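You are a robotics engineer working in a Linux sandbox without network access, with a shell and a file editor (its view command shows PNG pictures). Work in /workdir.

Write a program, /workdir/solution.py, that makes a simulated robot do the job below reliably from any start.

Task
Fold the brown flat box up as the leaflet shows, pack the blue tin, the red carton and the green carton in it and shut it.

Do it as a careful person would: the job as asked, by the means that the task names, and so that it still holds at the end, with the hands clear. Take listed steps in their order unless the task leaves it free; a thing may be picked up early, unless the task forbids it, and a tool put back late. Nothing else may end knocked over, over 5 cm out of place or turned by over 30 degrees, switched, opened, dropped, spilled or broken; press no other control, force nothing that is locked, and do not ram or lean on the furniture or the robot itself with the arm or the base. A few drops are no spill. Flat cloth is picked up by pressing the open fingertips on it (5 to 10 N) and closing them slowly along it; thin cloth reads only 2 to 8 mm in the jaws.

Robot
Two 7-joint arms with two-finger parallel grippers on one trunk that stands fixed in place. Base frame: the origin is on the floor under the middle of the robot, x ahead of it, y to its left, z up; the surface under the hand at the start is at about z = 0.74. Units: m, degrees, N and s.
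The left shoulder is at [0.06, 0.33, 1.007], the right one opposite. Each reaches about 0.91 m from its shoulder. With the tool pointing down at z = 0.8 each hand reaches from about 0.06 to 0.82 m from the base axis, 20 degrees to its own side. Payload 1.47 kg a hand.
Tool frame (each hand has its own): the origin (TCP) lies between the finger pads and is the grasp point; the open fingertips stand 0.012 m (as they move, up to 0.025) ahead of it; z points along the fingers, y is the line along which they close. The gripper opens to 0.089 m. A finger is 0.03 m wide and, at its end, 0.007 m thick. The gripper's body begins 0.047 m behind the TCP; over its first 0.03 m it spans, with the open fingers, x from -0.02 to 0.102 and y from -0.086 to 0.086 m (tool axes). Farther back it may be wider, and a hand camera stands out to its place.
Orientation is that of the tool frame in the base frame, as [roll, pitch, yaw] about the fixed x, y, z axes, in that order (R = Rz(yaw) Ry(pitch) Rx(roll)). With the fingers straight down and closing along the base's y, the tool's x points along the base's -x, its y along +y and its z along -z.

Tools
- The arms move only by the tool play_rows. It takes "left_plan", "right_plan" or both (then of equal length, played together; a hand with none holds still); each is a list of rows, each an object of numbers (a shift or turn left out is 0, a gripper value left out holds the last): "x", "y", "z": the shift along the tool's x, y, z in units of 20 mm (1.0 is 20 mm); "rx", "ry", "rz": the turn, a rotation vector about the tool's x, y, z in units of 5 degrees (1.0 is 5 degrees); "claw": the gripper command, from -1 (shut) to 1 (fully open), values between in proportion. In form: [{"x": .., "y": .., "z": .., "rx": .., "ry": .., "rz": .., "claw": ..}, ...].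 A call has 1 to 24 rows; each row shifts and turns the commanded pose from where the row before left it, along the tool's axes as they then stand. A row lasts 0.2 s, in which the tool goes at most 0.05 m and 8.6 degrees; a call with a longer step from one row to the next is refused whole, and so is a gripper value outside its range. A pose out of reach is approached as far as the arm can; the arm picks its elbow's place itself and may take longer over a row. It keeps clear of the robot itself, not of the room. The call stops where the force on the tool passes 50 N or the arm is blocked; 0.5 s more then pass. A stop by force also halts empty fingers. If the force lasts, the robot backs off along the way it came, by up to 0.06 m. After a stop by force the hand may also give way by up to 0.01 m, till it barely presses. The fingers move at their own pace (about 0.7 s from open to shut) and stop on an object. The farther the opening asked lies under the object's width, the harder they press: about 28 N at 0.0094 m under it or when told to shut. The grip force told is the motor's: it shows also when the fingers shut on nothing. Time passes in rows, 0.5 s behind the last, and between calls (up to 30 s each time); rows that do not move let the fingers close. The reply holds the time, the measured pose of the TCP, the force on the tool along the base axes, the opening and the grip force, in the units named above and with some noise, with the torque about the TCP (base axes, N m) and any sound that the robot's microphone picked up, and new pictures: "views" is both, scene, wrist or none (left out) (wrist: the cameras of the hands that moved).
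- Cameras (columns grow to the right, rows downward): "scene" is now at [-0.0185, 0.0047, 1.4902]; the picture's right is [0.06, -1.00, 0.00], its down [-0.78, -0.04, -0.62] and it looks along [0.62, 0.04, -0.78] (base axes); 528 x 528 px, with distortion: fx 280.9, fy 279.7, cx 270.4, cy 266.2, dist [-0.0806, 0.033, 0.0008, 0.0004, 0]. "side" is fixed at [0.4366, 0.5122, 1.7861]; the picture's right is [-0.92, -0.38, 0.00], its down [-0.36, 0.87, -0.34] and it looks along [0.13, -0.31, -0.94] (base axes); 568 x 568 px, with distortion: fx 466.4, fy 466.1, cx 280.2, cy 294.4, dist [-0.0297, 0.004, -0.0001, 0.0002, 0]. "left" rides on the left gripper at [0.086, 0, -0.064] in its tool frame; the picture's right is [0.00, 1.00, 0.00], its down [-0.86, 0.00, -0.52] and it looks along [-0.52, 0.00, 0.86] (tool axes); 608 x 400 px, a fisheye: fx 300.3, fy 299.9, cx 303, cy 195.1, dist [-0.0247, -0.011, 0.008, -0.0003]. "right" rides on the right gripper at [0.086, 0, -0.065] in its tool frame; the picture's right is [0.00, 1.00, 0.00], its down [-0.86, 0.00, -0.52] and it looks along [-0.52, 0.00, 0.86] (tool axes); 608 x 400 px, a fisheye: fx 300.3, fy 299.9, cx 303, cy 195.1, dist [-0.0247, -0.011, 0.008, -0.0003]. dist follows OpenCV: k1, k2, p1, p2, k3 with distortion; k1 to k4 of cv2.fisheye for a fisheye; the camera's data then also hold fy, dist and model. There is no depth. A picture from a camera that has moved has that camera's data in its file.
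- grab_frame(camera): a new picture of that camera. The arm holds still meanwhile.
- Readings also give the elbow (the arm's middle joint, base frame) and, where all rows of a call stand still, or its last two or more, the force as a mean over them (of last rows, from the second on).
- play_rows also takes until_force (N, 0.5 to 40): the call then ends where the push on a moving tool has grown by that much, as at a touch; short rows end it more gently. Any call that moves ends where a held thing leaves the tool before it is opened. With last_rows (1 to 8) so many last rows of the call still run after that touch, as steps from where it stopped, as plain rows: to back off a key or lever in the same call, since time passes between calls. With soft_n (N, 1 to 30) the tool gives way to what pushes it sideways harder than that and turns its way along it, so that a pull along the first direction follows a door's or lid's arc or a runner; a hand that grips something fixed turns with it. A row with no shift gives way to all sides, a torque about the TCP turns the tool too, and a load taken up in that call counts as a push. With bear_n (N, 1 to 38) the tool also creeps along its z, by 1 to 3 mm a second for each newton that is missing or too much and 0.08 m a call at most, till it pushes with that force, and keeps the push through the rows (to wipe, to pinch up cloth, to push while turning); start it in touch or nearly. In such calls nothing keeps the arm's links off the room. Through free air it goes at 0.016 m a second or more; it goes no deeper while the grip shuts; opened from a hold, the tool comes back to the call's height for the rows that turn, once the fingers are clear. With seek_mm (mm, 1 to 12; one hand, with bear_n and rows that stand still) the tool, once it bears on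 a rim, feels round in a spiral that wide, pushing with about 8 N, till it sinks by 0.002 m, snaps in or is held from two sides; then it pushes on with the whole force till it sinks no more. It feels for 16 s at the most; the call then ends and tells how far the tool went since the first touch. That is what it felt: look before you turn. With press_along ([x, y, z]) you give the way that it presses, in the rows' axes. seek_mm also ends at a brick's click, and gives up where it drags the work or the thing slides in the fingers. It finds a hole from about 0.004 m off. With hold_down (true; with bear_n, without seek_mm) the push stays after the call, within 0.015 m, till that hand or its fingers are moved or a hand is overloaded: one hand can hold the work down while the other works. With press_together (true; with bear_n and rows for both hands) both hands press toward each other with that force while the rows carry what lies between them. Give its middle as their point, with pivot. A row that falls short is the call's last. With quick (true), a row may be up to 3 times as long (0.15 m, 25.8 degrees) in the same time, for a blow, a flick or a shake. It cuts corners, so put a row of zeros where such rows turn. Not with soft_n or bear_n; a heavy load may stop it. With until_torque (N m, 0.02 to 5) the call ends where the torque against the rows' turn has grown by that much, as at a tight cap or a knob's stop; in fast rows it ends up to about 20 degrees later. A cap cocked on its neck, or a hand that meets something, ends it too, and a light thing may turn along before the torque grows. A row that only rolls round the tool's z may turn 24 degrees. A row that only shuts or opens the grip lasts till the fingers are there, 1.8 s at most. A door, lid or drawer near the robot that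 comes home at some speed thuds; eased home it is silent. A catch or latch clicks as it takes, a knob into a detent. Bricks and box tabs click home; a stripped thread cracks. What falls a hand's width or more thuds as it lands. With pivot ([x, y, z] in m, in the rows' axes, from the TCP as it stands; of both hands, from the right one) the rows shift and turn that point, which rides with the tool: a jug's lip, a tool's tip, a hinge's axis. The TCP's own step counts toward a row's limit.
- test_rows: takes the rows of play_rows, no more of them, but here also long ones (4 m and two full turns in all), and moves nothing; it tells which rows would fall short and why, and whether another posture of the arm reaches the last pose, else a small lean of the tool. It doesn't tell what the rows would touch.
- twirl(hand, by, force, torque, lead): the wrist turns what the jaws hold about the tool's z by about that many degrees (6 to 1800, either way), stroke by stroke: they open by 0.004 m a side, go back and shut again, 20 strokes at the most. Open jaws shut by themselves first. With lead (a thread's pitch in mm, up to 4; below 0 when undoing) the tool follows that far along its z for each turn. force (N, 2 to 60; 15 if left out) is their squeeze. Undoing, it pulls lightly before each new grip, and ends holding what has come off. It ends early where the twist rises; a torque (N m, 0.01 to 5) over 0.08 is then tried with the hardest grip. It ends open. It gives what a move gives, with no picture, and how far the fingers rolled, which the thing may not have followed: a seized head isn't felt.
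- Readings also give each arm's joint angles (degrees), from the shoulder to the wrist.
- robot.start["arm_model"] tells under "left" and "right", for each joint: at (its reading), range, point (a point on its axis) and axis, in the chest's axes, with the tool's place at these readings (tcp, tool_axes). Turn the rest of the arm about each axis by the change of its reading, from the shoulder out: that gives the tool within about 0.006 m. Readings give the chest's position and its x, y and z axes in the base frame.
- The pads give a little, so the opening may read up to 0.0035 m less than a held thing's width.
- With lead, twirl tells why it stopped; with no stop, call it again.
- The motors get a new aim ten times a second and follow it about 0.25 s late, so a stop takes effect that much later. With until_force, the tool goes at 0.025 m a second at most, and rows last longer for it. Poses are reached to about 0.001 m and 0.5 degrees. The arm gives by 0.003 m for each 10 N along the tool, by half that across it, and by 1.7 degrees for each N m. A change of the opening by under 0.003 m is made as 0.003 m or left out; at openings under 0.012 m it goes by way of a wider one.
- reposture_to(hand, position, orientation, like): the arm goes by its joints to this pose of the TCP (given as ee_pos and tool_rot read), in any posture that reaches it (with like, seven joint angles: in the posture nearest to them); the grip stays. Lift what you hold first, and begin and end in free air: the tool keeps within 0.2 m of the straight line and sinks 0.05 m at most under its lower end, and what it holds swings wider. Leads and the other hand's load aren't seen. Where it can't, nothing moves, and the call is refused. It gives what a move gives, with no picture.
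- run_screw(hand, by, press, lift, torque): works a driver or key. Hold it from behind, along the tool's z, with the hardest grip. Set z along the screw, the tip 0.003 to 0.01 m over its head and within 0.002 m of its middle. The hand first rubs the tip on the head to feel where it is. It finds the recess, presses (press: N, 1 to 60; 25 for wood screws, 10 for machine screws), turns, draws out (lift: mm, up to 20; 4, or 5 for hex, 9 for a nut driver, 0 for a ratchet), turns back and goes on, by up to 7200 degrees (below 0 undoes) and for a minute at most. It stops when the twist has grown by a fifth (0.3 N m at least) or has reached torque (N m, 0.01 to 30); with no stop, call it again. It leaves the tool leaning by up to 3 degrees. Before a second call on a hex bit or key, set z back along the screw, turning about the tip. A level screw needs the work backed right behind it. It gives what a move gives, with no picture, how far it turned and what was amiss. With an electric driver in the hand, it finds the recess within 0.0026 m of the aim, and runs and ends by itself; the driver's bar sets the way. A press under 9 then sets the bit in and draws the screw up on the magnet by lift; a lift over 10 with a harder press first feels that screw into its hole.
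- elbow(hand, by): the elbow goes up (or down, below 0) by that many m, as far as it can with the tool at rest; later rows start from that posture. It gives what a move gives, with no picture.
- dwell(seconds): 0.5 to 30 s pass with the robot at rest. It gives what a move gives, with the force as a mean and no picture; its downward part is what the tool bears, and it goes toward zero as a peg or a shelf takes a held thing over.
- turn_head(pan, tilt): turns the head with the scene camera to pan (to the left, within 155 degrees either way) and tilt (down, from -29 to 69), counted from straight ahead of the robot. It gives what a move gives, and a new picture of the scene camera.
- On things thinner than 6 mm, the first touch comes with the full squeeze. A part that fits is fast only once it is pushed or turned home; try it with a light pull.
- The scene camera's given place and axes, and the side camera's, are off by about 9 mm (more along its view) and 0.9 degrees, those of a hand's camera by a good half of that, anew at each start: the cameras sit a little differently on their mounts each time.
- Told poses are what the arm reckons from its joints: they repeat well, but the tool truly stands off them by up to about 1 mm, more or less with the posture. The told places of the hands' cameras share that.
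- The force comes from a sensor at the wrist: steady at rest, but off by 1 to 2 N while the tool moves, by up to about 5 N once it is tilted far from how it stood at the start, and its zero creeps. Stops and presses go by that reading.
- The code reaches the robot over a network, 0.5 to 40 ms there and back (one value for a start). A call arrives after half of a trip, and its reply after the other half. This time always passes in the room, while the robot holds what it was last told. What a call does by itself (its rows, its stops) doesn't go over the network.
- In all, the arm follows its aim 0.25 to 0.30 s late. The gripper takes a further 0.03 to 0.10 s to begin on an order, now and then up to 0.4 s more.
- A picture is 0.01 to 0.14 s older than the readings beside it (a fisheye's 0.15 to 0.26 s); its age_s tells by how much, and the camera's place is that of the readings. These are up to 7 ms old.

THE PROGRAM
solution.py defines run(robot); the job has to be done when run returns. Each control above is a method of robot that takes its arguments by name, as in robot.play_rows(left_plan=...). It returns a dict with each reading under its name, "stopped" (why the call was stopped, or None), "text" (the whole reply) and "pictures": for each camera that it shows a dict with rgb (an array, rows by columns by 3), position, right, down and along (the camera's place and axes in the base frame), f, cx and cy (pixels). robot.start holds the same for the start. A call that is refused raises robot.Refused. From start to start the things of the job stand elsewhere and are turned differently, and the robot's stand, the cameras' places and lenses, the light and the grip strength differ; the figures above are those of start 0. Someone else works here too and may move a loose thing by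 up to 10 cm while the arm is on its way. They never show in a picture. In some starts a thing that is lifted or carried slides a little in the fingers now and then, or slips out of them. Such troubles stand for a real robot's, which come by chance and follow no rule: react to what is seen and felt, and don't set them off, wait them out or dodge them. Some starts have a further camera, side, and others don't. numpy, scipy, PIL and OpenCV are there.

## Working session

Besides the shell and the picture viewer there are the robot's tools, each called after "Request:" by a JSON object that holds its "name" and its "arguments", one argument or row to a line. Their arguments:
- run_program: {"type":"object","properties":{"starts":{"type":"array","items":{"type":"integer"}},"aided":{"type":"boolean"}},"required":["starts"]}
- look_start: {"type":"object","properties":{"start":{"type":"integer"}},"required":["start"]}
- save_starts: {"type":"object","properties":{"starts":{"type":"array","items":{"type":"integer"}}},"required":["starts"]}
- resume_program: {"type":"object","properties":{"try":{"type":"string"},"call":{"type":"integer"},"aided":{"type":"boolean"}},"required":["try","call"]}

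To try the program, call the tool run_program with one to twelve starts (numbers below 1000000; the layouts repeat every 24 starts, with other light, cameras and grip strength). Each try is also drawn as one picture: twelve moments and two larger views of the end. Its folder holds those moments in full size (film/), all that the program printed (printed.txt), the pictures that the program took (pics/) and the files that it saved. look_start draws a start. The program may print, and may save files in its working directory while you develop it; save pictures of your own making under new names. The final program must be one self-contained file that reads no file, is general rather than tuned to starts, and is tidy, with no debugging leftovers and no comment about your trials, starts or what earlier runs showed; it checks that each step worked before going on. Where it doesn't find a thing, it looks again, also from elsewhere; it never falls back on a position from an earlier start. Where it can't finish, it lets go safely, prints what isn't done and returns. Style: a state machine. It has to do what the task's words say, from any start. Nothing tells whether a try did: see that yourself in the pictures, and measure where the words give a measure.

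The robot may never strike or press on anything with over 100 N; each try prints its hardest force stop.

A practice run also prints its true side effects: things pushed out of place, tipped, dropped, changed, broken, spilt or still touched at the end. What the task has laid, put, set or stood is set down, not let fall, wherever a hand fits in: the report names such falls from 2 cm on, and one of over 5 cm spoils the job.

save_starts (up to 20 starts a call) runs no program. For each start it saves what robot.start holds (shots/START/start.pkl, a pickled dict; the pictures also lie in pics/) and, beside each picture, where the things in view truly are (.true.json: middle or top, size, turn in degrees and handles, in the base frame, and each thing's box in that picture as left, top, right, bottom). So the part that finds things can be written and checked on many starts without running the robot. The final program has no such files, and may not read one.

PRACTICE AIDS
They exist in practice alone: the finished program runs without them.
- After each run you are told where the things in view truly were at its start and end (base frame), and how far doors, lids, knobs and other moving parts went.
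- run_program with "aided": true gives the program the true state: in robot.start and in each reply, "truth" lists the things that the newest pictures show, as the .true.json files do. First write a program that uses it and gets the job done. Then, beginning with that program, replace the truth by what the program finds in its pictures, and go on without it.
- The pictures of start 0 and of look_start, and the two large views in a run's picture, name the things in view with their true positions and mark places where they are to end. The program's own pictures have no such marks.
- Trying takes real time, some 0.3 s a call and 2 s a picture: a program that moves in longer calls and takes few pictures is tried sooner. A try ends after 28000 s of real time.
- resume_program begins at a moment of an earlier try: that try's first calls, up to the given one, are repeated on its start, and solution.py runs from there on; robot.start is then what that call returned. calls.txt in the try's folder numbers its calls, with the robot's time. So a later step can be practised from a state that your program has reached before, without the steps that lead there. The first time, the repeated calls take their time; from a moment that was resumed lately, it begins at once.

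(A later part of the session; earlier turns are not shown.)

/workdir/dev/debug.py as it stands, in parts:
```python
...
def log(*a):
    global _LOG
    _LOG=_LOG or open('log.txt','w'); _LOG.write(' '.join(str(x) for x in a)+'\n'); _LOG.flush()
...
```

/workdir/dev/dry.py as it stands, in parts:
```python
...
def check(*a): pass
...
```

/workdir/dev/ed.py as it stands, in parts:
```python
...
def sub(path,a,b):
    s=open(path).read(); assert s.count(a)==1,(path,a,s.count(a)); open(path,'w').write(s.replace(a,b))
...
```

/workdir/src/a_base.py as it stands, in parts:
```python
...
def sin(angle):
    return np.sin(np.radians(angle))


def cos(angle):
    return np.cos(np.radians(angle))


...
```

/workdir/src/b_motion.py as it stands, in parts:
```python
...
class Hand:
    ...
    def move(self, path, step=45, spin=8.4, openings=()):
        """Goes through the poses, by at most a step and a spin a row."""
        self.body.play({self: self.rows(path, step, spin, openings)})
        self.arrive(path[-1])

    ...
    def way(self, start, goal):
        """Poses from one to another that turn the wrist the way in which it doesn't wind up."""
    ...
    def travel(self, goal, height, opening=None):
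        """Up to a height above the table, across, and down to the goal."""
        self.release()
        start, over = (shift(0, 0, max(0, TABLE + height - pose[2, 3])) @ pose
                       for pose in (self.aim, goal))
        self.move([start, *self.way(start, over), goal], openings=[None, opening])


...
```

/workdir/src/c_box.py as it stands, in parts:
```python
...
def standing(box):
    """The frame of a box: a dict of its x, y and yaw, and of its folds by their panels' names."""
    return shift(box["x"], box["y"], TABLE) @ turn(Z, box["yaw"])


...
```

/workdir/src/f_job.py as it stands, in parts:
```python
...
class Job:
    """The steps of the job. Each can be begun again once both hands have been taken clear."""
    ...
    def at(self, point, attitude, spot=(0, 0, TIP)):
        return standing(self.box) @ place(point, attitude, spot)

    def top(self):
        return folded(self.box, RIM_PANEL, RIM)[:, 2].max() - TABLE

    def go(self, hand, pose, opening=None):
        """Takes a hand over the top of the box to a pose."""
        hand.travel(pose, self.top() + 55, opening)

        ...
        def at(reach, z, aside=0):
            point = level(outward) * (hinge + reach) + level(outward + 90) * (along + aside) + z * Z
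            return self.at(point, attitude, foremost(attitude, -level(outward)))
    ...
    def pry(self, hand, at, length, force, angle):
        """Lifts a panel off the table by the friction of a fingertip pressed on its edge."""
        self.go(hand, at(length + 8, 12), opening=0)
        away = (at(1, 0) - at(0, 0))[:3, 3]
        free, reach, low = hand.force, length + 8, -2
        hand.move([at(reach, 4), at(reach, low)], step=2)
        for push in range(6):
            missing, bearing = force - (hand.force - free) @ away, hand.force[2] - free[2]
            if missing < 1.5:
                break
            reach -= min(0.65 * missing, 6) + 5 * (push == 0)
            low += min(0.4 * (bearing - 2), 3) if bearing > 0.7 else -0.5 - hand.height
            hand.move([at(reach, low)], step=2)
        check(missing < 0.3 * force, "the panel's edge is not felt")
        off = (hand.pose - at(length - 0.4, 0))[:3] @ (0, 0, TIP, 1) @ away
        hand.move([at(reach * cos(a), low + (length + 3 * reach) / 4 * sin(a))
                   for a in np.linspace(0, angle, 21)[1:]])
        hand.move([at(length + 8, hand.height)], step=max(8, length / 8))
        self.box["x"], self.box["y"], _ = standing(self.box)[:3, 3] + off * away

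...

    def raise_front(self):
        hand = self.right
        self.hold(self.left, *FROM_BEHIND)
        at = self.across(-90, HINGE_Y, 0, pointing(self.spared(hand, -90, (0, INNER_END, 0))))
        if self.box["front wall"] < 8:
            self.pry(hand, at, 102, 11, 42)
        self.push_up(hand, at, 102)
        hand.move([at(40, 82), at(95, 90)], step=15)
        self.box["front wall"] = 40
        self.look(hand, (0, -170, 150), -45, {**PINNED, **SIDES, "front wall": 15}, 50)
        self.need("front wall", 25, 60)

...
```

```bash
cd /workdir; cat dev/ed.py; cat > dev/x4.py <<'EOF'

# ---- pry trial: logs the folds along the arc
FORCE,GIVE,ANGLE=8,1.0,50
def _pry(self, hand, at, length, force, angle):
        force,angle=FORCE,ANGLE
        self.go(hand, at(length + 8, 12), opening=0)
        away = (at(1, 0) - at(0, 0))[:3, 3]
        free, reach, low = hand.force, length + 8, -2
        hand.move([at(reach, 4), at(reach, low)], step=2)
        for push in range(6):
            missing, bearing = force - (hand.force - free) @ away, hand.force[2] - free[2]
            if missing < 1.5 and push:
                break
            reach -= min(0.65 * missing, 6) + 5 * (push == 0)
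            low += min(0.4 * (bearing - 2), 3) if bearing > 0.7 else -0.5 - hand.height
            hand.move([at(reach, low)], step=2)
        log('reach',reach,'low',low,'missing',missing)
        reach-=0.65*missing
        path=[at(reach * cos(a), low + (reach+GIVE*(length-reach)) * sin(a)) for a in np.linspace(0, angle, 21)[1:]]
        for i in range(0,20,4): hand.move(path[i:i+4])
        hand.move([at(length + 8, hand.height)], step=max(8, length / 8))
def _push_up(self, hand, at, length):
        outside = length + max(8, length / 10)
        hand.travel(at(outside, 16), 0, opening=0)
        hand.move([at(outside, 4)], step=4)
        path=[at((0.98 * length - 1) * cos(a) + 1.5 * sin(a), max(0.85 * length * sin(a) - 5, 4)) for a in range(5, 91, 5)]
        for i in range(0,18,3): hand.move(path[i:i+3],step=25)
Job.pry=_pry; Job.push_up=_push_up
EOF
./B from=046_start9:8 until=8 x=dev/x4.py
```

```text
F='/workdir/src/f_job.py'; M='/workdir/src/b_motion.py'; G='/workdir/src/g_run.py'; V='/workdir/src/d_sight.py'; S='/workdir/src/e_site.py'; A='/workdir/src/a_base.py'; C='/workdir/src/c_box.py'
def sub(path,a,b):
    s=open(path).read(); assert s.count(a)==1,(path,a,s.count(a)); open(path,'w').write(s.replace(a,b))
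def cut(path,a,b,new):
    s=open(path).read(); i=s.index(a); j=s.index(b,i); open(path,'w').write(s[:i]+new+s[j:])
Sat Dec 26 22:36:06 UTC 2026
resume 046_start9 call 104
```

Request:
{"name": "resume_program", "arguments": {
  "try": "046_start9",
  "call": 104,
  "aided": true
}}

```text
start 9: the program ran to its end; ended at 249 s after 23 calls; force stops 0; side effects: parcel is still touched; picture: runs/047_start9/film.png
truly, at the start (base frame, m): brown flat box middle [0.358, 0.163, 0.741], turned -20.0 degrees; blue tin middle [0.256, -0.159, 0.755], turned -106.0 degrees; brown flat box inside top [0.358, 0.165, 0.743], turned -20.0 degrees; red carton middle [0.336, -0.185, 0.756], turned -111.0 degrees; green carton middle [0.411, -0.209, 0.755], turned -111.0 degrees; goods board middle [0.331, -0.183, 0.743], turned -108.0 degrees; brown flat box right side middle [0.476, 0.12, 0.741], turned to 0.0 degrees (shut 90.0, open 0.0); brown flat box back wall middle [0.394, 0.263, 0.741], turned to -0.0 degrees (shut 90.0, open 0.0); brown flat box right back ear middle [0.511, 0.219, 0.741], turned to 0.0 degrees (shut 90.0, open 0.0); brown flat box front wall middle [0.321, 0.064, 0.741], turned to -0.0 degrees (shut 90.0, open 0.0); brown flat box right front ear middle [0.439, 0.019, 0.741], turned to -0.0 degrees (shut 90.0, open 0.0); brown flat box lid middle [0.428, 0.357, 0.741], turned to 0.0 degrees (shut 90.0, open 0.0); brown flat box right lid wing middle [0.538, 0.32, 0.741], turned to 0.0 degrees (shut 90.0, open 0.0); brown flat box wall top middle [0.312, 0.038, 0.741], turned to -0.0 degrees (shut 90.0, open 0.0); brown flat box left side middle [0.239, 0.206, 0.741], turned to 0.0 degrees (shut 90.0, open 0.0); brown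 flat box left back ear middle [0.276, 0.305, 0.741], turned to 0.0 degrees (shut 90.0, open 0.0)
truly, at the end (base frame, m): brown flat box middle [0.349, 0.308, 0.741], turned 12.0 degrees; blue tin middle [0.256, -0.159, 0.755], turned -106.0 degrees; brown flat box inside top [0.348, 0.31, 0.743], turned 12.0 degrees; red carton middle [0.336, -0.185, 0.756], turned -111.0 degrees; green carton middle [0.411, -0.209, 0.755], turned -111.0 degrees; brown flat box back wall middle [0.327, 0.412, 0.741], turned to 0.2 degrees (shut 90.0, open 0.0); brown flat box left back ear middle [0.253, 0.366, 0.772], turned to 93.3 degrees (shut 90.0, open 0.0); brown flat box right back ear middle [0.412, 0.4, 0.771], turned to 92.7 degrees (shut 90.0, open 0.0); brown flat box left side middle [0.243, 0.286, 0.765], turned to 74.8 degrees (shut 90.0, open 0.0); brown flat box right side middle [0.454, 0.331, 0.765], turned to 75.7 degrees (shut 90.0, open 0.0); brown flat box inner wall middle [0.379, 0.166, 0.783], turned to 3.0 degrees (shut 90.0, open 0.0); brown flat box lid middle [0.306, 0.51, 0.742], turned to -0.2 degrees (shut 90.0, open 0.0); brown flat box wall top middle [0.376, 0.182, 0.762], turned to 27.9 degrees (shut 90.0, open 0.0); brown flat box left front ear middle [0.288, 0.211, 0.772], turned to 81.2 degrees (shut 90.0, open 0.0); brown flat box right front ear middle [0.444, 0.244, 0.772], turned to 81.6 degrees (shut 90.0, open 0.0); brown flat box front wall middle [0.37, 0.206, 0.75], turned to 21.2 degrees (shut 90.0, open 0.0)
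truly, parts that move: brown flat box right side turns from 90 (shut) to 0 (open) degrees: 0 at the start, 0 to 134.6 on the way, 75.7 at the end; brown flat box back wall turns from 90 (shut) to 0 (open) degrees: -0 at the start, -0 to 0.2 on the way, 0.2 at the end; brown flat box right back ear turns from 90 (shut) to 0 (open) degrees: 0 at the start, -0.8 to 159.4 on the way, 92.7 at the end; brown flat box front wall turns from 90 (shut) to 0 (open) degrees: -0 at the start, -0 to 51.8 on the way, 21.2 at the end; brown flat box right front ear turns from 90 (shut) to 0 (open) degrees: -0 at the start, -0.8 to 140.7 on the way, 81.6 at the end; brown flat box lid turns from 90 (shut) to 0 (open) degrees: 0 at the start, -0.2 to 0 on the way, -0.2 at the end; brown flat box right lid wing turns from 90 (shut) to 0 (open) degrees: 0 at the start, 0 to 0.1 on the way, 0.1 at the end; brown flat box wall top turns from 90 (shut) to 0 (open) degrees: -0 at the start, -1.2 to 60 on the way, 27.9 at the end
```

```bash
cd /workdir; ./LL 047_start9 8 9
```

```text
## /workdir/runs/047_start9
== 8 raise the front wall call 104 try 0 real 616
105 move/travel t221 R[0.2 -207.4 11.6] F[0.2 -0.1 0.2] |
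106 move/_pry t223 R[-0.1 -206.4 -0.1] F[-1.7 -1.7 5.9] |
107 move/_pry t225 R[0.8 -198.7 0. ] F[-0.6 -3.1 5. ] |
108 move/_pry t226 R[0.7 -198.7 0.1] F[-0.1 -6. 2.8] |
109 move/_pry t226 R[0.7 -198.7 0.1] F[-0.4 -7.3 3.7] |
reach 96.18172639474516 low 0.84 missing 0.869266608579391
110 move/_pry t228 R[0.7 -197.5 14.9] F[0.4 -7.8 0.4] | FW=5 WT=4 IW=3
111 move/_pry t229 R[0.8 -192.6 32.9] F[-0. -7.7 0.9] | FW=11 WT=9 IW=8
112 move/_pry t230 R[0.7 -184.5 49.7] F[0.6 -6.2 1.2] | FW=19 WT=12 IW=11
113 move/_pry t232 R[-0.2 -170.3 64.9] F[-0.1 0.1 -0.1] | FW=3 WT=-1 IW=-1
114 move/_pry t233 R[-0.3 -158.6 78.2] F[-0.1 -0.4 0.1] |
115 move/_pry t234 R[0. -207.6 77.3] F[-0.2 0.2 0.2] |
116 move/travel t236 R[0. -209. 14.7] F[0.1 -0.3 0.1] |
117 move/_push_up t237 R[0.1 -209.2 2.7] F[-0. -0.1 0.7] |
118 move/_push_up t238 R[-0. -197.5 14.7] F[-1.1 -5.7 0.3] | FW=8 WT=1
119 move/_push_up t239 R[0.6 -190.4 36.7] F[-1.6 -10. 3.1] | FW=14 WT=9 IW=8
120 move/_push_up t240 R[1.4 -173. 55.7] F[-0.2 -6.8 3.7] | FW=15 WT=29 IW=15
121 move/_push_up t241 R[1.5 -149.5 69.6] F[0.9 -3.7 1.8] | FW=22 WT=48
122 move/_push_up t243 R[1.3 -125.8 78.6] F[1.1 -2.8 1.4] | FW=35 WT=56
123 move/_push_up t244 R[1. -99.2 81.9] F[1.2 -2.3 2.4] | FW=52 WT=60
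124 move/raise_fr t246 R[-0.4 -192.1 89.3] F[-0. -0.2 0.4] | FW=21 WT=28 IW=3
125 move/travel t248 R[-0.1 -170.7 150.4] F[0.1 -0.3 -0.1] w50.4 |
LOOK 0 77/0.64 x 348>347.3(-1.5) y 309>308.8(+0.8) yaw 12>12.3(+0.3) NS 74>76.6(+1.8) FS 74>75.7(+0.0) FW 40>38.6(+17.4)
END {'NS': 75, 'FS': 76, 'FFE': 82, 'NBE': 93, 'FBE': 93, 'FW': 21, 'WT': 28, 'BW': 0, 'LID': 0, 'FWG': 0, 'NW': 0, 'FL': 0, 'IW': 3, 'NFE': 81} real 712
```

```bash
cd /workdir; cat > dev/x4.py <<'EOF'

# ---- pry trial: logs the folds along the arc
FORCE,GIVE,ANGLE=8.5,0.25,50
def _pry(self, hand, at, length, force, angle):
    for n in range(4):
        force,angle=FORCE,ANGLE
        self.go(hand, at(length + 8, 12), opening=0)
        away = (at(1, 0) - at(0, 0))[:3, 3]
        free, reach, low = hand.force, length + 8, -2
        hand.move([at(reach, 4), at(reach, low)], step=2)
        for push in range(6):
            missing, bearing = force - (hand.force - free) @ away, hand.force[2] - free[2]
            if missing < 1.5 and push:
                break
            reach -= min(0.65 * missing, 6) + 5 * (push == 0)
            low += min(0.4 * (bearing - 2), 3) if bearing > 0.7 else -0.5 - hand.height
            hand.move([at(reach, low)], step=2)
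        log('reach',reach,'low',low,'missing',missing)
        path=[at(reach * cos(a), low + (reach+GIVE*(length-reach)) * sin(a)) for a in np.linspace(0, angle, 21)[1:]]
        for i in range(0,20,4): hand.move(path[i:i+4])
        held=np.linalg.norm(hand.force-free)>1.5
        hand.move([at(length + 8, hand.height)], step=max(8, length / 8))
        if held and n: break
def _push_up(self, hand, at, length):
        outside = length + max(8, length / 10)
        hand.travel(at(outside, 16), 0, opening=0)
        hand.move([at(outside, 4)], step=4)
        path=[at((0.98 * length - 1) * cos(a) + 1.5 * sin(a), max(0.85 * length * sin(a) - 5, 4)) for a in range(5, 91, 5)]
        for i in range(0,18,3): hand.move(path[i:i+3],step=25)
Job.pry=_pry; Job.push_up=_push_up
EOF
./B from=046_start9:8 until=8 x=dev/x4.py
```

```text
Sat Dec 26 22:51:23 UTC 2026
resume 046_start9 call 104
```

Request:
{"name": "resume_program", "arguments": {
  "try": "046_start9",
  "call": 104,
  "aided": true
}}

```text
start 9: the program ran to its end; ended at 262 s after 32 calls; force stops 0; side effects: parcel is still touched; picture: runs/048_start9/film.png
truly, at the start (base frame, m): brown flat box middle [0.358, 0.163, 0.741], turned -20.0 degrees; blue tin middle [0.256, -0.159, 0.755], turned -106.0 degrees; brown flat box inside top [0.358, 0.165, 0.743], turned -20.0 degrees; red carton middle [0.336, -0.185, 0.756], turned -111.0 degrees; green carton middle [0.411, -0.209, 0.755], turned -111.0 degrees; goods board middle [0.331, -0.183, 0.743], turned -108.0 degrees; brown flat box right side middle [0.476, 0.12, 0.741], turned to 0.0 degrees (shut 90.0, open 0.0); brown flat box back wall middle [0.394, 0.263, 0.741], turned to -0.0 degrees (shut 90.0, open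 0.0); brown flat box right back ear middle [0.511, 0.219, 0.741], turned to 0.0 degrees (shut 90.0, open 0.0); brown flat box front wall middle [0.321, 0.064, 0.741], turned to -0.0 degrees (shut 90.0, open 0.0); brown flat box right front ear middle [0.439, 0.019, 0.741], turned to -0.0 degrees (shut 90.0, open 0.0); brown flat box lid middle [0.428, 0.357, 0.741], turned to 0.0 degrees (shut 90.0, open 0.0); brown flat box right lid wing middle [0.538, 0.32, 0.741], turned to 0.0 degrees (shut 90.0, open 0.0); brown flat box wall top middle [0.312, 0.038, 0.741], turned to -0.0 degrees (shut 90.0, open 0.0); brown flat box left side middle [0.239, 0.206, 0.741], turned to 0.0 degrees (shut 90.0, open 0.0); brown flat box left back ear middle [0.276, 0.305, 0.741], turned to 0.0 degrees (shut 90.0, open 0.0)
truly, at the end (base frame, m): brown flat box middle [0.348, 0.308, 0.741], turned 12.0 degrees; blue tin middle [0.256, -0.159, 0.755], turned -106.0 degrees; brown flat box inside top [0.348, 0.309, 0.743], turned 12.0 degrees; red carton middle [0.336, -0.185, 0.756], turned -111.0 degrees; green carton middle [0.411, -0.209, 0.755], turned -111.0 degrees; brown flat box back wall middle [0.327, 0.411, 0.742], turned to 0.3 degrees (shut 90.0, open 0.0); brown flat box left back ear middle [0.253, 0.366, 0.772], turned to 93.3 degrees (shut 90.0, open 0.0); brown flat box right back ear middle [0.412, 0.4, 0.771], turned to 92.7 degrees (shut 90.0, open 0.0); brown flat box inner wall middle [0.377, 0.17, 0.793], turned to 1.2 degrees (shut 90.0, open 0.0); brown flat box left side middle [0.243, 0.285, 0.765], turned to 74.6 degrees (shut 90.0, open 0.0); brown flat box right side middle [0.454, 0.33, 0.765], turned to 75.2 degrees (shut 90.0, open 0.0); brown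 flat box lid middle [0.306, 0.509, 0.742], turned to -0.3 degrees (shut 90.0, open 0.0); brown flat box wall top middle [0.373, 0.189, 0.775], turned to 1.2 degrees (shut 90.0, open 0.0); brown flat box front wall middle [0.369, 0.21, 0.757], turned to 40.0 degrees (shut 90.0, open 0.0); brown flat box left front ear middle [0.287, 0.21, 0.772], turned to 81.3 degrees (shut 90.0, open 0.0); brown flat box right front ear middle [0.443, 0.243, 0.772], turned to 81.6 degrees (shut 90.0, open 0.0)
truly, parts that move: brown flat box right side turns from 90 (shut) to 0 (open) degrees: 0 at the start, 0 to 75.7 on the way, 75.2 at the end; brown flat box back wall turns from 90 (shut) to 0 (open) degrees: -0 at the start, -0 to 0.3 on the way, 0.3 at the end; brown flat box right back ear turns from 90 (shut) to 0 (open) degrees: 0 at the start, 0 to 92.8 on the way, 92.7 at the end; brown flat box front wall turns from 90 (shut) to 0 (open) degrees: -0 at the start, -0 to 85.7 on the way, 40 at the end; brown flat box right front ear turns from 90 (shut) to 0 (open) degrees: -0 at the start, -0 to 88.3 on the way, 81.6 at the end; brown flat box lid turns from 90 (shut) to 0 (open) degrees: 0 at the start, -0.3 to 0 on the way, -0.3 at the end; brown flat box right lid wing turns from 90 (shut) to 0 (open) degrees: 0 at the start, 0 to 0 on the way, 0 at the end; brown flat box wall top turns from 90 (shut) to 0 (open) degrees: -0 at the start, -1.4 to 12.3 on the way, 1.2 at the end
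```

```bash
cd /workdir; ./LL 048_start9 8 9
```

```text
## /workdir/runs/048_start9
== 8 raise the front wall call 104 try 0 real 4
105 move/travel t221 R[0.3 -206.6 11.6] F[-0. -0.5 -0.1] |
106 move/_pry t223 R[-0.2 -206.6 -0.1] F[-1.9 -1.3 5.8] |
107 move/_pry t225 R[0.6 -198.7 0. ] F[-0.1 -4.6 4.1] |
108 move/_pry t226 R[0.6 -198.7 0.1] F[-1.6 -8. 4.8] |
reach 97.13189305726999 low 0.4399999999999996 missing 0.971557577856272
109 move/_pry t227 R[0.6 -197.8 14.8] F[1.1 -6.5 0.2] | FW=5 WT=3 IW=3
110 move/_pry t228 R[0.7 -193.4 31.6] F[0.3 -7. 0.8] | FW=11 WT=8 IW=7
111 move/_pry t230 R[0.6 -185.6 47.1] F[0.4 -6.3 1.4] | FW=17 WT=12 IW=11
112 move/_pry t231 R[-0.2 -171.6 61.9] F[0.1 -0.2 -0.2] | FW=4 WT=-1 IW=-1
113 move/_pry t232 R[-0.1 -159. 75.4] F[-0.1 -0.1 0.2] |
114 move/_pry t234 R[-0. -206.6 74.4] F[-0.4 -0. -0.1] |
115 move/travel t235 R[0.9 -206.2 12.3] F[-0.1 0.8 0.6] |
116 move/_pry t237 R[0. -207. 0.] F[-1.9 -1.2 5.8] |
117 move/_pry t238 R[0.5 -198.7 0. ] F[-0.4 -2.6 3.3] |
118 move/_pry t239 R[0.5 -198.7 0. ] F[-2.1 -7. 5.3] |
reach 97.5132037773526 low -0.43999999999999984 missing 0.6434439419318441
119 move/_pry t241 R[0.5 -197.2 14.4] F[-0. -5.3 0.4] | FW=10 WT=1 IW=1
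120 move/_pry t242 R[0.3 -192.4 30.9] F[-0.8 -5.8 0.8] | FW=16 WT=5 IW=5
121 move/_pry t243 R[0.6 -184.3 46.6] F[-0.4 -4.9 0.9] | FW=22 WT=9 IW=8
122 move/_pry t245 R[0.5 -174.1 61.4] F[-0.7 -4.3 1.5] | FW=32
123 move/_pry t246 R[0.5 -161.3 74. ] F[-0.6 -3.6 1.6] | FW=42
124 move/_pry t247 R[0.2 -206.9 74.1] F[0.1 -0.1 0.4] | FW=15 WT=0 IW=0
125 move/travel t249 R[0. -208.8 15.9] F[0.2 -0. 0.1] |
126 move/_push_up t250 R[-0.3 -209. 3.3] F[-0.1 0.1 0. ] |
127 move/_push_up t251 R[0. -193.2 17. ] F[0.1 -1.5 0.5] | FW=19
128 move/_push_up t252 R[-0.4 -183.4 38. ] F[-0.6 -2.7 0.7] | FW=30 WT=3 IW=3
129 move/_push_up t253 R[-0.3 -168.9 56.1] F[-0.6 -2.8 0.9] | FW=40 WT=6 IW=6
130 move/_push_up t254 R[0.7 -147.5 70.9] F[0.4 -3.4 1.8] | FW=53 WT=8 IW=7
131 move/_push_up t256 R[0.3 -124.2 78.3] F[0.3 -2.1 0. ] | FW=68
132 move/_push_up t257 R[0.1 -98.8 81.9] F[0.3 -2.5 1.4] | FFE=88 FW=86 NFE=88
133 move/raise_fr t259 R[-0.6 -192.1 89.5] F[0. 0.2 -0.1] | FFE=82 FW=40 WT=1 IW=1 NFE=81
134 move/travel t261 R[0.5 -169.9 151.4] F[0.1 0.1 0.2] w50.4 |
LOOK 0 80/0.69 x 348>347.7(-0.7) y 309>309.2(+1.6) yaw 12>12.2(+0.5) NS 74>74.7(+0.1) FS 74>76.1(+0.9) FW 40>40.7(+0.7)
END {'NS': 75, 'FS': 75, 'FFE': 82, 'NBE': 93, 'FBE': 93, 'FW': 40, 'WT': 1, 'BW': 0, 'LID': 0, 'FWG': 0, 'NW': 0, 'FL': 0, 'IW': 1, 'NFE': 81} real 136
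```

```bash
cd /workdir/dev; cat > /tmp/e1.py <<'EOF'
from ed import *
sub(F,'''        """Lifts a panel off the table by the friction of a fingertip pressed on its edge."""''','''        """Lifts a panel off the table by the friction of a fingertip pressed on its edge.

        True if the edge has stayed on the finger all the way.
        """''')
sub(F,'''            if missing < 1.5:
                break
            reach''','''            if push and missing < 1.5:
                break
            reach''')
sub(F,'''        hand.move([at(length + 8, hand.height)], step=max(8, length / 8))
        self.box["x"], self.box["y"], _ = standing(self.box)[:3, 3] + off * away
''','''        stayed = (hand.force - free) @ away > 1.5
        hand.move([at(length + 8, hand.height)], step=max(8, length / 8))
        self.box["x"], self.box["y"], _ = standing(self.box)[:3, 3] + off * away
        return stayed
''')
sub(F,'''    def raise_front(self):
        hand = self.right''','''    def raise_front(self):
        """Pries gently, and again if need be: a harder push would buckle the wall at its top."""
        hand = self.right''')
sub(F,'''        if self.box["front wall"] < 8:
            self.pry(hand, at, 102, 11, 42)
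''','''        if self.box["front wall"] < 11:
            check(any(self.pry(hand, at, 102, 8.5, 50) for _ in range(4)), "the edge slips off the finger")
''')
EOF
PYTHONPATH=. python3 /tmp/e1.py; cd ..; W=170 ./LL 046_start17 19 | head -90
```

```text
## /workdir/runs/046_start17
== 19 pack the blue tin call 278 try 0 real 1382
279 releas/travel t583 R[-0.2 -0.1 21.2] F[0.8 0.2 0.4] | box[0.9 0.8 0.5]
280 move/travel t588 R[-101.6 -249.6 107.9] F[0.5 0.3 0. ] w72.2 |
281 move/travel t589 R[-115.5 -283.4 96.8] F[0.4 0.2 -0.1] w72.2 |
GOODS blue tin [ 257.3 -139.6 -78.6] [0.3 1.4 0.4]
284 move/straddle t591 R[-116.3 -285.4 74.4] F[0.1 -0.3 0. ] w72.2 |
285 feel/straddle t597 R[-116.8 -284.9 6.6] F[0.4 -0.2 -0.2] w72.2 TOUCH |
286 move/straddle t598 R[-116.9 -284. 12.6] F[0.5 0.2 -0.2] w72.2 |
GOODS blue tin [ 256. -141.2 -79.3] [-1. -0.2 -0.3]
289 move/grip t600 R[-116.6 -283.6 9. ] F[0.3 0. 0.2] w55.9 g26 |
290 move/travel t604 L[29.6 224.3 166.9] F[0. 0.5 -0.6] w88.8 |
LOOK 12 125/0.50 x 404>404.1(-0.9) y 130>127.4(-3.6) yaw -6>-6.1(-0.4) BW 12>8.2(+1.1) LID 6>10.9(-3.7)
293 move/travel t607 R[-85.6 -199.5 78.5] F[0.3 0.1 -1.4] w55.9 g26 |
294 move/grip t608 R[-85.6 -199.4 80.5] F[0.3 0. -0.1] w65.1 |
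295 wait/_set_dow t609 |
!! DROP blue tin -200 (array([ -92.9, -201.4, 15. ]), 0, -117.0)
!! Trouble in 'pack the blue tin': dropped on purpose
LOOK 13 414/0.56 x 404>405.9(+0.9) y 129>131.1(+0.2) yaw -6>-5.9(-0.3) BW 12>5.8(-1.3) LID 6>15.0(+0.4)
== 19 pack the blue tin call 317 try 1 real 1478
318 move/travel t647 R[-88.1 -199.7 97.7] F[0.4 0.3 0. ] w72.2 | box[-0.9 -0.2 0.3]
GOODS blue tin [289.6 -58.5 62. ] [-0.4 1.5 -1. ]
321 move/straddle t651 R[-94.7 -199.5 74.8] F[0.5 0.4 -0.1] w72.2 |
322 feel/straddle t655 R[-94.7 -199.5 26.2] F[0.1 -0.1 1. ] w72.2 TOUCH |
323 move/travel t656 R[-95.7 -200.8 96.3] F[0.3 0.2 0. ] w72.2 |
GOODS blue tin [291.7 -58.4 62.2] [ 1.7 1.6 -0.8]
326 move/travel t658 R[-93.6 -200.2 94.8] F[0.2 0.3 -0.3] |
327 feel/drag_cle t664 R[-94.2 -200.1 24.8] F[0.2 -0.1 0.5] TOUCH |
328 drag_c/pick t667 R[-115.9 -190. 24.9] F[2.8 -1.2 5.9] |
329 move/travel t668 R[-117.6 -190. 94.8] F[0.4 0.1 -0.1] w72.2 |
GOODS blue tin [290.8 -58.8 62.3] [ 0.8 1.2 -0.7]
332 move/straddle t670 R[-95.3 -201.2 71.5] F[0.2 0.2 -0.2] w72.2 |
333 feel/straddle t674 R[-95.6 -201.2 26.3] F[0.1 0. 0.8] w72.2 TOUCH |
334 move/travel t676 R[-94.9 -200.4 96.8] F[0.5 0.3 -0.2] w72.2 |
GOODS blue tin [291.5 -58.4 62.1] [ 1.5 1.6 -0.9]
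337 move/travel t678 R[-93.5 -200.2 95.1] F[0.2 0.1 -0.1] |
338 feel/drag_cle t684 R[-94. -200. 24.9] F[0. 0. 0.7] TOUCH |
339 drag_c/pick t687 R[-115.9 -190. 24.8] F[2.8 -1.6 5.5] |
340 move/travel t688 R[-118. -190.2 94.5] F[0.6 0.3 -0.1] w72.2 |
GOODS blue tin [291. -58.5 61.9] [ 1. 1.5 -0.1]
343 move/straddle t690 R[-95.1 -200.6 72.2] F[0.4 0.2 0. ] w72.2 |
344 feel/straddle t694 R[-95.6 -201. 26.2] F[-0.1 -0.1 1.2] w72.5 TOUCH |
345 move/travel t696 R[-94.8 -200.4 96.4] F[0.2 0.2 -0.2] w72.2 |
GOODS blue tin [291.3 -58.3 61.6] [ 1.3 1.7 -0.4]
348 move/travel t698 R[-94.2 -199.8 95.1] F[0.3 0.2 0. ] |
349 feel/drag_cle t704 R[-93.8 -199.5 25. ] F[0.3 -0.1 0.4] TOUCH |
350 drag_c/pick t707 R[-116.9 -188.9 24.9] F[2.1 -1.2 3.5] |
!! Trouble in 'pack the blue tin': the fingers don't go down beside the blue tin
LOOK 20 399/0.54 x 403>405.8(+0.8) y 130>131.3(+0.4) yaw -7>-6.0(-0.3) BW 6>5.3(-1.8) LID 15>15.7(+1.1)
== 19 pack the blue tin call 372 try 2 real 1634
373 move/travel t746 R[-117.6 -190.5 97.3] F[0.3 -0.2 -0.1] w71.8 | box[-0.8 -0.3 0.3]
GOODS blue tin [290.6 -58.5 61.8] [ 0.6 1.5 -0.2]
376 move/straddle t748 R[-94.5 -200.1 74.7] F[0.4 0.1 0. ] w71.8 |
377 feel/straddle t752 R[-95.3 -200.1 26.1] F[-0.1 -0.1 1. ] w71.8 TOUCH |
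378 move/travel t753 R[-93.9 -201. 95.9] F[0.3 0.2 0. ] w71.8 |
GOODS blue tin [291.2 -58.2 61.8] [ 1.2 1.8 -0.2]
381 move/travel t756 R[-93.8 -200.4 95. ] F[0.4 0.1 0. ] |
382 feel/drag_cle t761 R[-94. -200. 25.] F[0.3 0.1 0.6] TOUCH |
383 drag_c/pick t764 R[-116.3 -189.9 24.9] F[2.1 -0.7 3.5] |
384 move/travel t766 R[-118.1 -190.9 95.4] F[0.3 0.2 0.2] w72.2 |
GOODS blue tin [290.7 -58.1 61.7] [ 0.7 1.9 -0.3]
387 move/straddle t768 R[-95. -200.3 72.4] F[0.5 0.3 -0.1] w72.2 |
388 feel/straddle t772 R[-94.9 -200.6 26.2] F[-0.1 -0.2 1.5] w72.2 TOUCH |
389 move/travel t773 R[-95. -200.3 96.2] F[0.3 0. 0.1] w72.2 |
GOODS blue tin [291.2 -58.1 61.8] [ 1.2 1.9 -0.2]
392 move/travel t775 R[-94.6 -199.8 95.4] F[0.3 0.1 -0.1] |
393 feel/drag_cle t781 R[-94. -200.2 24.9] F[0.3 0.2 0.7] TOUCH |
394 drag_c/pick t784 R[-117.3 -190. 25.1] F[1.8 -1.5 3.8] |
395 move/travel t786 R[-117.1 -189.6 94.7] F[0.2 0.1 0. ] w72.2 |
GOODS blue tin [290.6 -58. 61.9] [ 0.6 2. -0.1]
398 move/straddle t788 R[-94.8 -200.4 72.4] F[0.2 0.2 0. ] w72.2 |
399 feel/straddle t792 R[-95.5 -200.5 26.2] F[-0.2 -0.1 1. ] w72.2 TOUCH |
400 move/travel t794 R[-94.8 -200.3 96.4] F[0.3 0.2 -0.1] w72.2 |
GOODS blue tin [291. -58.3 61.8] [ 1. 1.7 -0.2]
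403 move/travel t796 R[-93.5 -200.4 95.2] F[0.1 0.1 -0.1] |
404 feel/drag_cle t801 R[-94.1 -200.1 24.9] F[0.2 0.1 0.6] TOUCH |
405 drag_c/pick t804 R[-116.3 -190.2 24.8] F[2.1 -1.2 3.4] |
!! Trouble in 'pack the blue tin': the fingers don't go down beside the blue tin
LOOK 27 411/0.56 x 403>406.1(+1.2) y 130>131.1(+0.2) yaw -7>-5.8(-0.1) BW 5>5.7(-1.4) LID 16>15.3(+0.7)
== 19 pack the blue tin call 427 try 3 real 1805
428 move/travel t843 R[-117.4 -190.4 95.3] F[0.5 0.4 0. ] w72.2 | box[-1.1 -0.2 0.2]
GOODS blue tin [290.6 -57.8 61.9] [ 0.6 2.2 -0.1]
431 move/straddle t845 R[-94.3 -200.4 72. ] F[0.3 0.3 0. ] w72.2 |
432 feel/straddle t849 R[-94.4 -200.8 25.9] F[0.2 0.3 0.6] w72.2 TOUCH |
433 move/travel t850 R[-95.2 -200.3 96.3] F[0.5 0.4 0. ] w72.2 |
GOODS blue tin [290.9 -58.2 61.7] [ 0.9 1.8 -0.3]
436 move/travel t853 R[-95.5 -200.2 95.5] F[0.2 0.3 0. ] |
437 feel/drag_cle t858 R[-95.6 -200.2 25. ] F[0.3 0. 0.6] TOUCH |
438 drag_c/pick t861 R[-117.7 -189.7 24.8] F[1.5 -1.7 3.9] |
439 move/travel t863 R[-119.2 -189.8 94.8] F[0.5 0.4 0. ] w72.2 |
```

```bash
cd /workdir; W=150 ./LL 046_start15 19 21 | grep -vE 'move/travel' | head -100
```

```text
## /workdir/runs/046_start15
== 19 pack the blue tin call 236 try 0 real 1241
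237 releas/travel t512 R[4.6 -3.2 20.8] F[0.5 0.2 -0.7] | box[0.8 0.6 0.1]
GOODS blue tin [ 357.3 -325.8 -0.3] [-0.7 0.2 0.7]
241 move/straddle t517 R[-126.3 -405.3 75.1] F[0.6 -0. -0.5] w72.5 |
242 feel/straddle t522 R[-125.9 -404.5 6. ] F[0.4 -0.1 0.9] w72.5 TOUCH |
243 move/straddle t523 R[-126.3 -406.2 13. ] F[0.6 -0. -0.6] w72.5 |
GOODS blue tin [ 354.9 -325.5 -0.6] [-3.1 0.5 0.4]
246 move/grip t525 R[-126.1 -405.9 9.3] F[0.8 1. -0.1] w56.0 g26 |
LOOK 11 143/0.60 x 456>457.4(+0.6) y 87>86.5(-1.3) yaw 4>3.9(-0.1) BW 10>7.3(+1.0) LID 8>12.0(-2.8)
251 move/grip t534 R[-18.9 -20.4 78.6] F[0.7 -0.1 -0.6] w66.5 |
252 wait/_set_dow t536 |
!! DROP blue tin -20 (array([-18.3, -21.2, 12. ]), 0, 5.0)
!! Trouble in 'pack the blue tin': dropped on purpose
LOOK 12 448/0.60 x 456>457.0(+0.4) y 85>88.0(+0.2) yaw 4>3.8(-0.0) BW 10>6.2(-0.1) LID 8>13.2(-1.6)
== 19 pack the blue tin call 274 try 1 real 1343
GOODS blue tin [439.3 65.6 4.9] [ 0.3 0.6 -0.1]
278 move/straddle t576 R[-17.8 -22.6 72. ] F[0.5 -0.1 -0.6] w72.0 |
279 feel/straddle t581 R[-18.5 -22.5 7.7] F[0.6 -0.1 -0.3] w72.0 TOUCH |
280 move/straddle t582 R[-18.9 -21.7 13.3] F[0.6 -0.5 -0.5] w72.0 |
GOODS blue tin [439.2 64.6 4.8] [ 0.2 0.6 -0.2]
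283 move/grip t584 R[-18.7 -21.7 10.7] F[0.6 -0.4 -0.3] w56.0 g27 |
LOOK 15 159/0.62 x 457>457.3(+0.7) y 88>86.5(-0.9) yaw 4>3.9(+0.1) BW 6>5.1(-1.4) LID 13>15.0(+0.7)
288 feel/set_down t593 R[0.3 40.2 10.7] F[0.9 0.2 -0.2] w56.0 g27 TOUCH |
289 move/grip t594 R[0.2 40.2 12. ] F[0.5 -0.1 -0.6] w62.5 |
290 move/set_down t595 R[0.5 40.8 97.4] F[0.5 0.1 -0.5] w62.5 |
LOOK 16 108/0.67 x 457>456.8(+0.1) y 88>87.7(+0.3) yaw 4>3.8(+0.1) BW 6>7.6(+1.4) LID 13>12.9(-1.4)
GOODS blue tin [454.2 128.1 4.2] [0.2 0.1 0.2]
== 20 pack the red carton call 293 try 0 real 1389
GOODS red carton [ 361.5 -241.7 -5.8] [-0.5 0.3 0.2]
297 move/straddle t602 R[-118.2 -321.6 72.3] F[0.6 -0.1 -0.3] w62.5 |
298 feel/straddle t608 R[-117.7 -321.4 6.4] F[0.2 -0. 0.6] w62.5 TOUCH |
299 move/straddle t609 R[-116.4 -322.7 11.8] F[0.6 -0.2 -0.5] w62.5 |
GOODS red carton [ 361. -241.2 -5.9] [-1. 0.8 0.1]
302 move/grip t611 R[-116.5 -322.6 8.8] F[0.7 -0. -0.3] w46.0 g27 |
LOOK 20 164/0.65 x 457>457.3(+0.5) y 88>86.5(-0.8) yaw 4>3.9(-0.1) BW 8>5.3(-1.2) LID 13>14.5(+0.2)
307 move/grip t616 R[-50.2 -85.7 77.2] F[0.7 -0.2 -0.8] w56.0 |
308 wait/_set_dow t618 |
!! DROP red carton -85 (array([ -53.7, -134.5, 10. ]), 180, 7.0)
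!! Trouble in 'pack the red carton': dropped on purpose
LOOK 21 422/0.57 x 456>456.9(+0.1) y 84>87.7(+0.4) yaw 4>3.8(-0.2) BW 8>6.2(-0.3) LID 13>13.0(-1.2)
== 20 pack the red carton call 330 try 1 real 1464
GOODS red carton tilt180 [413.8 -48.7 7.5] [1.8 1.3 0.5]
GOODS red carton tilt180 [414.2 -49.4 7.3] [2.2 0.6 0.3]
337 move/straddle t656 R[-52.3 -133.9 71.7] F[0.5 -0.5 -0.8] w62.0 |
338 feel/straddle t661 R[-51.6 -133.1 4.6] F[0.8 -0.3 -0.5] w62.0 TOUCH |
339 move/straddle t662 R[-51.8 -134.2 9.8] F[0.8 0.1 -0.3] w62.0 |
GOODS red carton tilt180 [417. -49.1 7.1] [5. 0.9 0.1]
342 move/grip t664 R[-51.8 -134.1 6.9] F[1. 0. -0.5] w46.0 g26 |
LOOK 25 168/0.67 x 457>457.4(+0.7) y 88>87.2(-0.4) yaw 4>3.9(+0.2) BW 6>5.0(-1.7) LID 13>14.9(+0.8)
347 feel/set_down t673 R[-35.2 -30.7 10.1] F[0.6 -0.3 0. ] w46.0 g25 TOUCH |
348 move/grip t674 R[-36.2 -30.4 11.1] F[0.8 -0.4 -0.5] w52.0 |
349 move/set_down t675 R[-36.8 -30.1 96.5] F[0.8 -0.5 -0.5] w52.0 |
LOOK 26 108/0.72 x 457>457.0(+0.3) y 88>87.8(+0.2) yaw 4>3.7(+0.0) BW 6>7.8(+1.1) LID 13>12.7(-1.4)
GOODS blue tin [454.4 128.4 3.9] [ 0.4 0.4 -0.1]
GOODS red carton tilt180 [420.6 55.1 3.8] [-0.4 1.1 -0.2]
== 21 pack the green carton call 352 try 0 real 1516
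GOODS green carton [ 365.3 -163.6 -5.9] [-0.7 0.4 0.1]
356 move/straddle t682 R[-108.1 -244.1 72.4] F[0.6 -0.1 -0.4] w58.0 |
357 feel/straddle t687 R[-108.2 -244.6 6.1] F[0.5 -0.4 0.1] w58.0 TOUCH |
358 move/straddle t688 R[-107.4 -244.9 11. ] F[0.8 -0.2 -0.9] w58.0 |
GOODS green carton [ 364.4 -163.4 -5.7] [-1.6 0.6 0.3]
361 move/grip t690 R[-107.5 -245. 8.3] F[0.8 -0.3 -0.4] w41.3 g24 |
LOOK 31 169/0.65 x 457>457.4(+0.7) y 88>87.2(-0.4) yaw 4>3.9(-0.0) BW 8>5.3(-1.2) LID 13>14.3(+0.2)
366 move/grip t696 R[45.1 -40.3 77.7] F[0.9 -0.3 -0.7] w51.2 |
367 wait/_set_dow t698 |
!! DROP green carton -40 (array([ 45.5, -40.8, 12. ]), 0, 4.0)
!! Trouble in 'pack the green carton': dropped on purpose
370 move/grip t700 R[45. -40.3 79.4] F[0.7 -0.4 -0.7] w60.5 |
LOOK 32 463/0.62 x 457>457.2(+0.6) y 85>88.1(+0.3) yaw 4>3.8(-0.1) BW 8>6.2(-0.3) LID 13>12.8(-1.3)
== 21 pack the green carton call 390 try 1 real 1598
GOODS green carton [506. 50.5 4. ] [1. 0.5 0. ]
394 move/straddle t737 R[44. -41.3 71.4] F[0.6 -0.2 -0.4] w58.0 |
395 feel/straddle t739 R[44.5 -40.7 51.5] F[0.6 -0.2 0.5] w58.0 TOUCH |
GOODS green carton [506.1 50.3 4.1] [1.1 0.3 0.1]
400 feel/drag_cle t748 R[45.9 -41. 22.8] F[0.7 -0.4 -0.5] |
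401 feel/drag_cle t750 R[46.3 -40.7 20.9] F[0.6 -0.6 0. ] TOUCH |
402 drag_c/pick t753 R[27.1 -28.2 20.8] F[2.9 -2.9 4.9] |
GOODS green carton [498.4 58. 4.4] [1.4 1. 0.4]
406 move/straddle t756 R[37.7 -31.7 70.6] F[0.9 -0.1 -0.6] w58.5 |
407 feel/straddle t759 R[37.4 -31.7 42.7] F[0.7 0.5 0.2] w58.0 TOUCH |
GOODS green carton [498.5 57.8 4.6] [1.5 0.8 0.6]
412 feel/drag_cle t768 R[38.4 -32.9 22.4] F[0.7 0.1 -0.5] |
413 feel/drag_cle t769 R[38.5 -33. 20.9] F[0.6 -0.2 0.1] TOUCH |
414 drag_c/pick t772 R[62.9 -28. 20.8] F[-2.4 0.2 4.5] |
GOODS green carton [511.7 62.6 4.5] [-3.3 0.6 -0.5]
418 move/straddle t776 R[54.3 -29.6 71.3] F[0.5 -0.1 -0.4] w58.5 |
419 feel/straddle t780 R[53.8 -29.3 14.1] F[0.5 -0.1 -0.1] w58.5 TOUCH |
GOODS green carton [513.5 62.2 4.3] [-0.5 1.2 0.3]
424 feel/drag_cle t789 R[54.2 -30.3 22.9] F[0.7 -0.4 -0.8] |
425 feel/drag_cle t790 R[53.9 -29.2 20.6] F[0.5 -0.4 -0.3] TOUCH |
426 drag_c/pick t793 R[31.7 -28.3 20.7] F[3.5 -0.9 4.3] | LID=14
!! Trouble in 'pack the green carton': the fingers don't go down beside the green carton
LOOK 39 457/0.60 x 458>456.9(+0.1) y 85>88.0(+0.2) yaw 4>3.6(-0.4) BW 6>5.8(-0.8) LID 13>12.9(-0.8)
== 21 pack the green carton call 448 try 2 real 1778
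GOODS green carton [498.1 62.7 4.3] [1.1 0.7 0.3]
452 move/straddle t832 R[39. -27.5 72.7] F[0.4 -0.4 -0.5] w58.0 |
453 feel/straddle t837 R[38.8 -27.1 14.4] F[0.5 -0.5 0. ] w58.0 TOUCH |
GOODS green carton [498.3 62.7 4.3] [1.3 0.7 0.3]
458 feel/drag_cle t846 R[39.6 -28.4 22.7] F[0.4 -0.3 -0.5] |
```

```bash
cd /workdir; W=150 ./LL 046_start12 19 21 | grep -vE 'move/travel|move/straddle' | head -90; ls runs/046_start17/pics | tail -5
```

```text
## /workdir/runs/046_start12
== 19 pack the blue tin call 276 try 0 real 1431
277 releas/travel t605 R[-0.9 -0.7 21.5] F[-0.1 0.3 -1.5] | box[-0.8 2.2 0.2]
GOODS blue tin [ 260.6 -168.2 -72.4] [ 0.6 -1.2 0.6]
283 feel/straddle t619 R[-120. -275.1 6.3] F[-0.9 -0.1 0.2] w71.9 TOUCH |
GOODS blue tin [ 260.7 -170.8 -72.6] [ 0.7 -3.8 0.4]
287 move/grip t622 R[-118.6 -276.4 8.7] F[-0.6 -0.1 -1.3] w56.0 g26 |
LOOK 14 102/0.41 x 410>409.1(+0.1) y 93>91.4(-3.6) yaw -6>-6.1(+0.2) BW 13>12.1(+2.5) LID 8>10.3(-5.1)
292 move/grip t632 R[-40.9 -70.6 80.5] F[-0.5 0.6 -1.3] w66.4 |
293 wait/_set_dow t633 |
!! DROP blue tin -70 (array([-33.4, -29.6, 39. ]), 28, -156.0)
!! Trouble in 'pack the blue tin': dropped on purpose
LOOK 15 410/0.56 x 407>409.6(+0.6) y 92>95.4(+0.5) yaw -7>-6.3(+0.0) BW 13>7.7(-1.9) LID 8>16.3(+1.1)
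== 19 pack the blue tin call 315 try 1 real 1532
GOODS blue tin tilt28 None None
GOODS blue tin askew tilt28 [371.2 71.4 24.2] [-1.8 4.4 0.2]
GOODS blue tin askew tilt28 [369.8 69.3 27. ] [-3.2 2.3 3. ]
GOODS blue tin tilt28 None None
329 feel/drag_cle t687 R[-35.3 -31. 55.4] F[-0.1 0.6 -0.9] TOUCH |
330 drag_c/pick t692 R[-0.8 11. 32.4] F[-1.3 0.1 3.5] |
GOODS blue tin tilt28 None None
GOODS blue tin askew tilt28 [367.4 65.5 26.3] [-5.6 -1.5 2.3]
GOODS blue tin askew tilt28 [370.7 69.2 25.9] [-2.3 2.2 1.9]
GOODS blue tin tilt28 None None
344 feel/drag_cle t710 R[-35.6 -29.2 54.3] F[0.2 0.5 -0.8] TOUCH |
345 drag_c/pick t715 R[-1.7 13.4 31. ] F[-0.7 0.1 1.1] |
GOODS blue tin tilt28 None None
GOODS blue tin askew tilt28 [367. 65.3 26.5] [-5. -1.7 2.5]
GOODS blue tin askew tilt28 [370.5 69.2 26.5] [-1.5 2.2 2.5]
GOODS blue tin tilt28 None None
359 feel/drag_cle t733 R[-35.5 -29.8 54.5] F[-0.1 0.7 -0.6] TOUCH |
360 drag_c/pick t738 R[0.1 13.1 31.2] F[-0.5 0.7 1.6] |
GOODS blue tin tilt28 None None
GOODS blue tin askew tilt28 [367.3 65.2 26.3] [-4.7 -1.8 2.3]
GOODS blue tin askew tilt28 [370.9 69.6 25.9] [-1.1 2.6 1.9]
GOODS blue tin tilt28 None None
374 feel/drag_cle t756 R[-35.7 -30.6 55. ] F[-0. 0.4 -0.4] TOUCH |
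375 drag_c/pick t762 R[-0.5 12.1 31.7] F[-0.5 0.3 0.2] |
GOODS blue tin tilt28 None None
GOODS blue tin askew tilt28 [366.9 65.4 26.4] [-5.1 -1.6 2.4]
GOODS blue tin askew tilt28 [370.7 69.4 25.7] [-1.3 2.4 1.7]
GOODS blue tin tilt28 None None
389 feel/drag_cle t779 R[-36.4 -30.6 54.7] F[0.3 0.9 -0.6] TOUCH |
390 drag_c/pick t785 R[-1.7 13.7 30.9] F[-0. 0.4 -0.9] |
GOODS blue tin tilt28 None None
GOODS blue tin askew tilt28 [366.9 65.7 26.5] [-5.1 -1.3 2.5]
GOODS blue tin askew tilt28 [370.8 69. 25.1] [-1.2 2. 1.1]
GOODS blue tin tilt28 None None
404 feel/drag_cle t802 R[-35.6 -30. 54.6] F[-0. 0.4 -1. ] TOUCH |
405 drag_c/pick t808 R[-0.4 13. 31.1] F[-0.3 -0.1 -0.6] |
!! Trouble in 'pack the blue tin': the fingers don't go down beside the blue tin
LOOK 40 394/0.53 x 407>409.3(+0.3) y 91>94.1(+0.2) yaw -6>-6.4(-0.1) BW 8>7.3(-2.4) LID 16>15.8(+1.5)
== 19 pack the blue tin call 427 try 2 real 1871
GOODS blue tin tilt28 None None
GOODS blue tin askew tilt28 [367.3 65.7 26. ] [-4.7 -1.3 2. ]
GOODS blue tin askew tilt28 [371.3 69.1 25.5] [-0.7 2.1 1.5]
GOODS blue tin tilt28 None None
441 feel/drag_cle t862 R[-36.2 -28.1 53.8] F[0.2 0.2 -0.7] TOUCH |
442 drag_c/pick t868 R[-1.6 15.3 30.5] F[-0.6 -0.3 0.1] | LID=14
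GOODS blue tin tilt28 None None
GOODS blue tin askew tilt28 [367.3 65.2 26.1] [-4.7 -1.8 2.1]
GOODS blue tin askew tilt28 [370.8 69.2 25.7] [-1.2 2.2 1.7]
GOODS blue tin tilt28 None None
456 feel/drag_cle t885 R[-35.6 -28.7 54.1] F[-0. 0.4 -0.8] TOUCH |
457 drag_c/pick t891 R[-2. 15.1 30.7] F[-1.1 0.5 1.9] |
GOODS blue tin tilt28 None None
GOODS blue tin askew tilt28 [367.2 65.4 25.9] [-4.8 -1.6 1.9]
GOODS blue tin askew tilt28 [371.1 68.8 24.6] [-0.9 1.8 0.6]
GOODS blue tin tilt28 None None
471 feel/drag_cle t908 R[-34.6 -29. 54.3] F[-0.2 1.3 -0.3] TOUCH |
472 drag_c/pick t914 R[0.5 13.3 31.5] F[-0.3 0.4 -0.3] |
GOODS blue tin tilt28 None None
GOODS blue tin askew tilt28 [366.9 65.1 26. ] [-6.1 -1.9 2. ]
GOODS blue tin askew tilt28 [370.9 69.2 25.4] [-2.1 2.2 1.4]
GOODS blue tin tilt28 None None
486 feel/drag_cle t932 R[-35.1 -28.1 53.8] F[-0.1 0.3 -1.1] TOUCH |
487 drag_c/pick t937 R[-0.1 15. 30.6] F[-0.4 -0. -0.2] |
GOODS blue tin tilt28 None None
GOODS blue tin askew tilt28 [366.9 65.7 26.1] [-5.1 -1.3 2.1]
GOODS blue tin askew tilt28 [371. 69. 24.9] [-1. 2. 0.9]
GOODS blue tin tilt28 None None
501 feel/drag_cle t955 R[-34.8 -28.4 54.4] F[0.1 0.2 -0.8] TOUCH |
502 drag_c/pick t960 R[0. 15. 31.4] F[-0.8 0.3 2.9] |
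GOODS blue tin tilt28 None None
GOODS blue tin askew tilt28 [367.5 65.2 25.2] [-4.5 -1.8 1.2]
GOODS blue tin askew tilt28 [370.9 69.1 24.8] [-1.1 2.1 0.8]
GOODS blue tin tilt28 None None
516 feel/drag_cle t978 R[-35. -28.9 54.7] F[-0.3 0.6 -0.8] TOUCH |
517 drag_c/pick t983 R[0.2 14.1 32.2] F[0.1 0.4 0.4] |
!! Trouble in 'pack the blue tin': the fingers don't go down beside the blue tin
496_right.png
502_right.json
502_right.png
507_right.json
507_right.png
```

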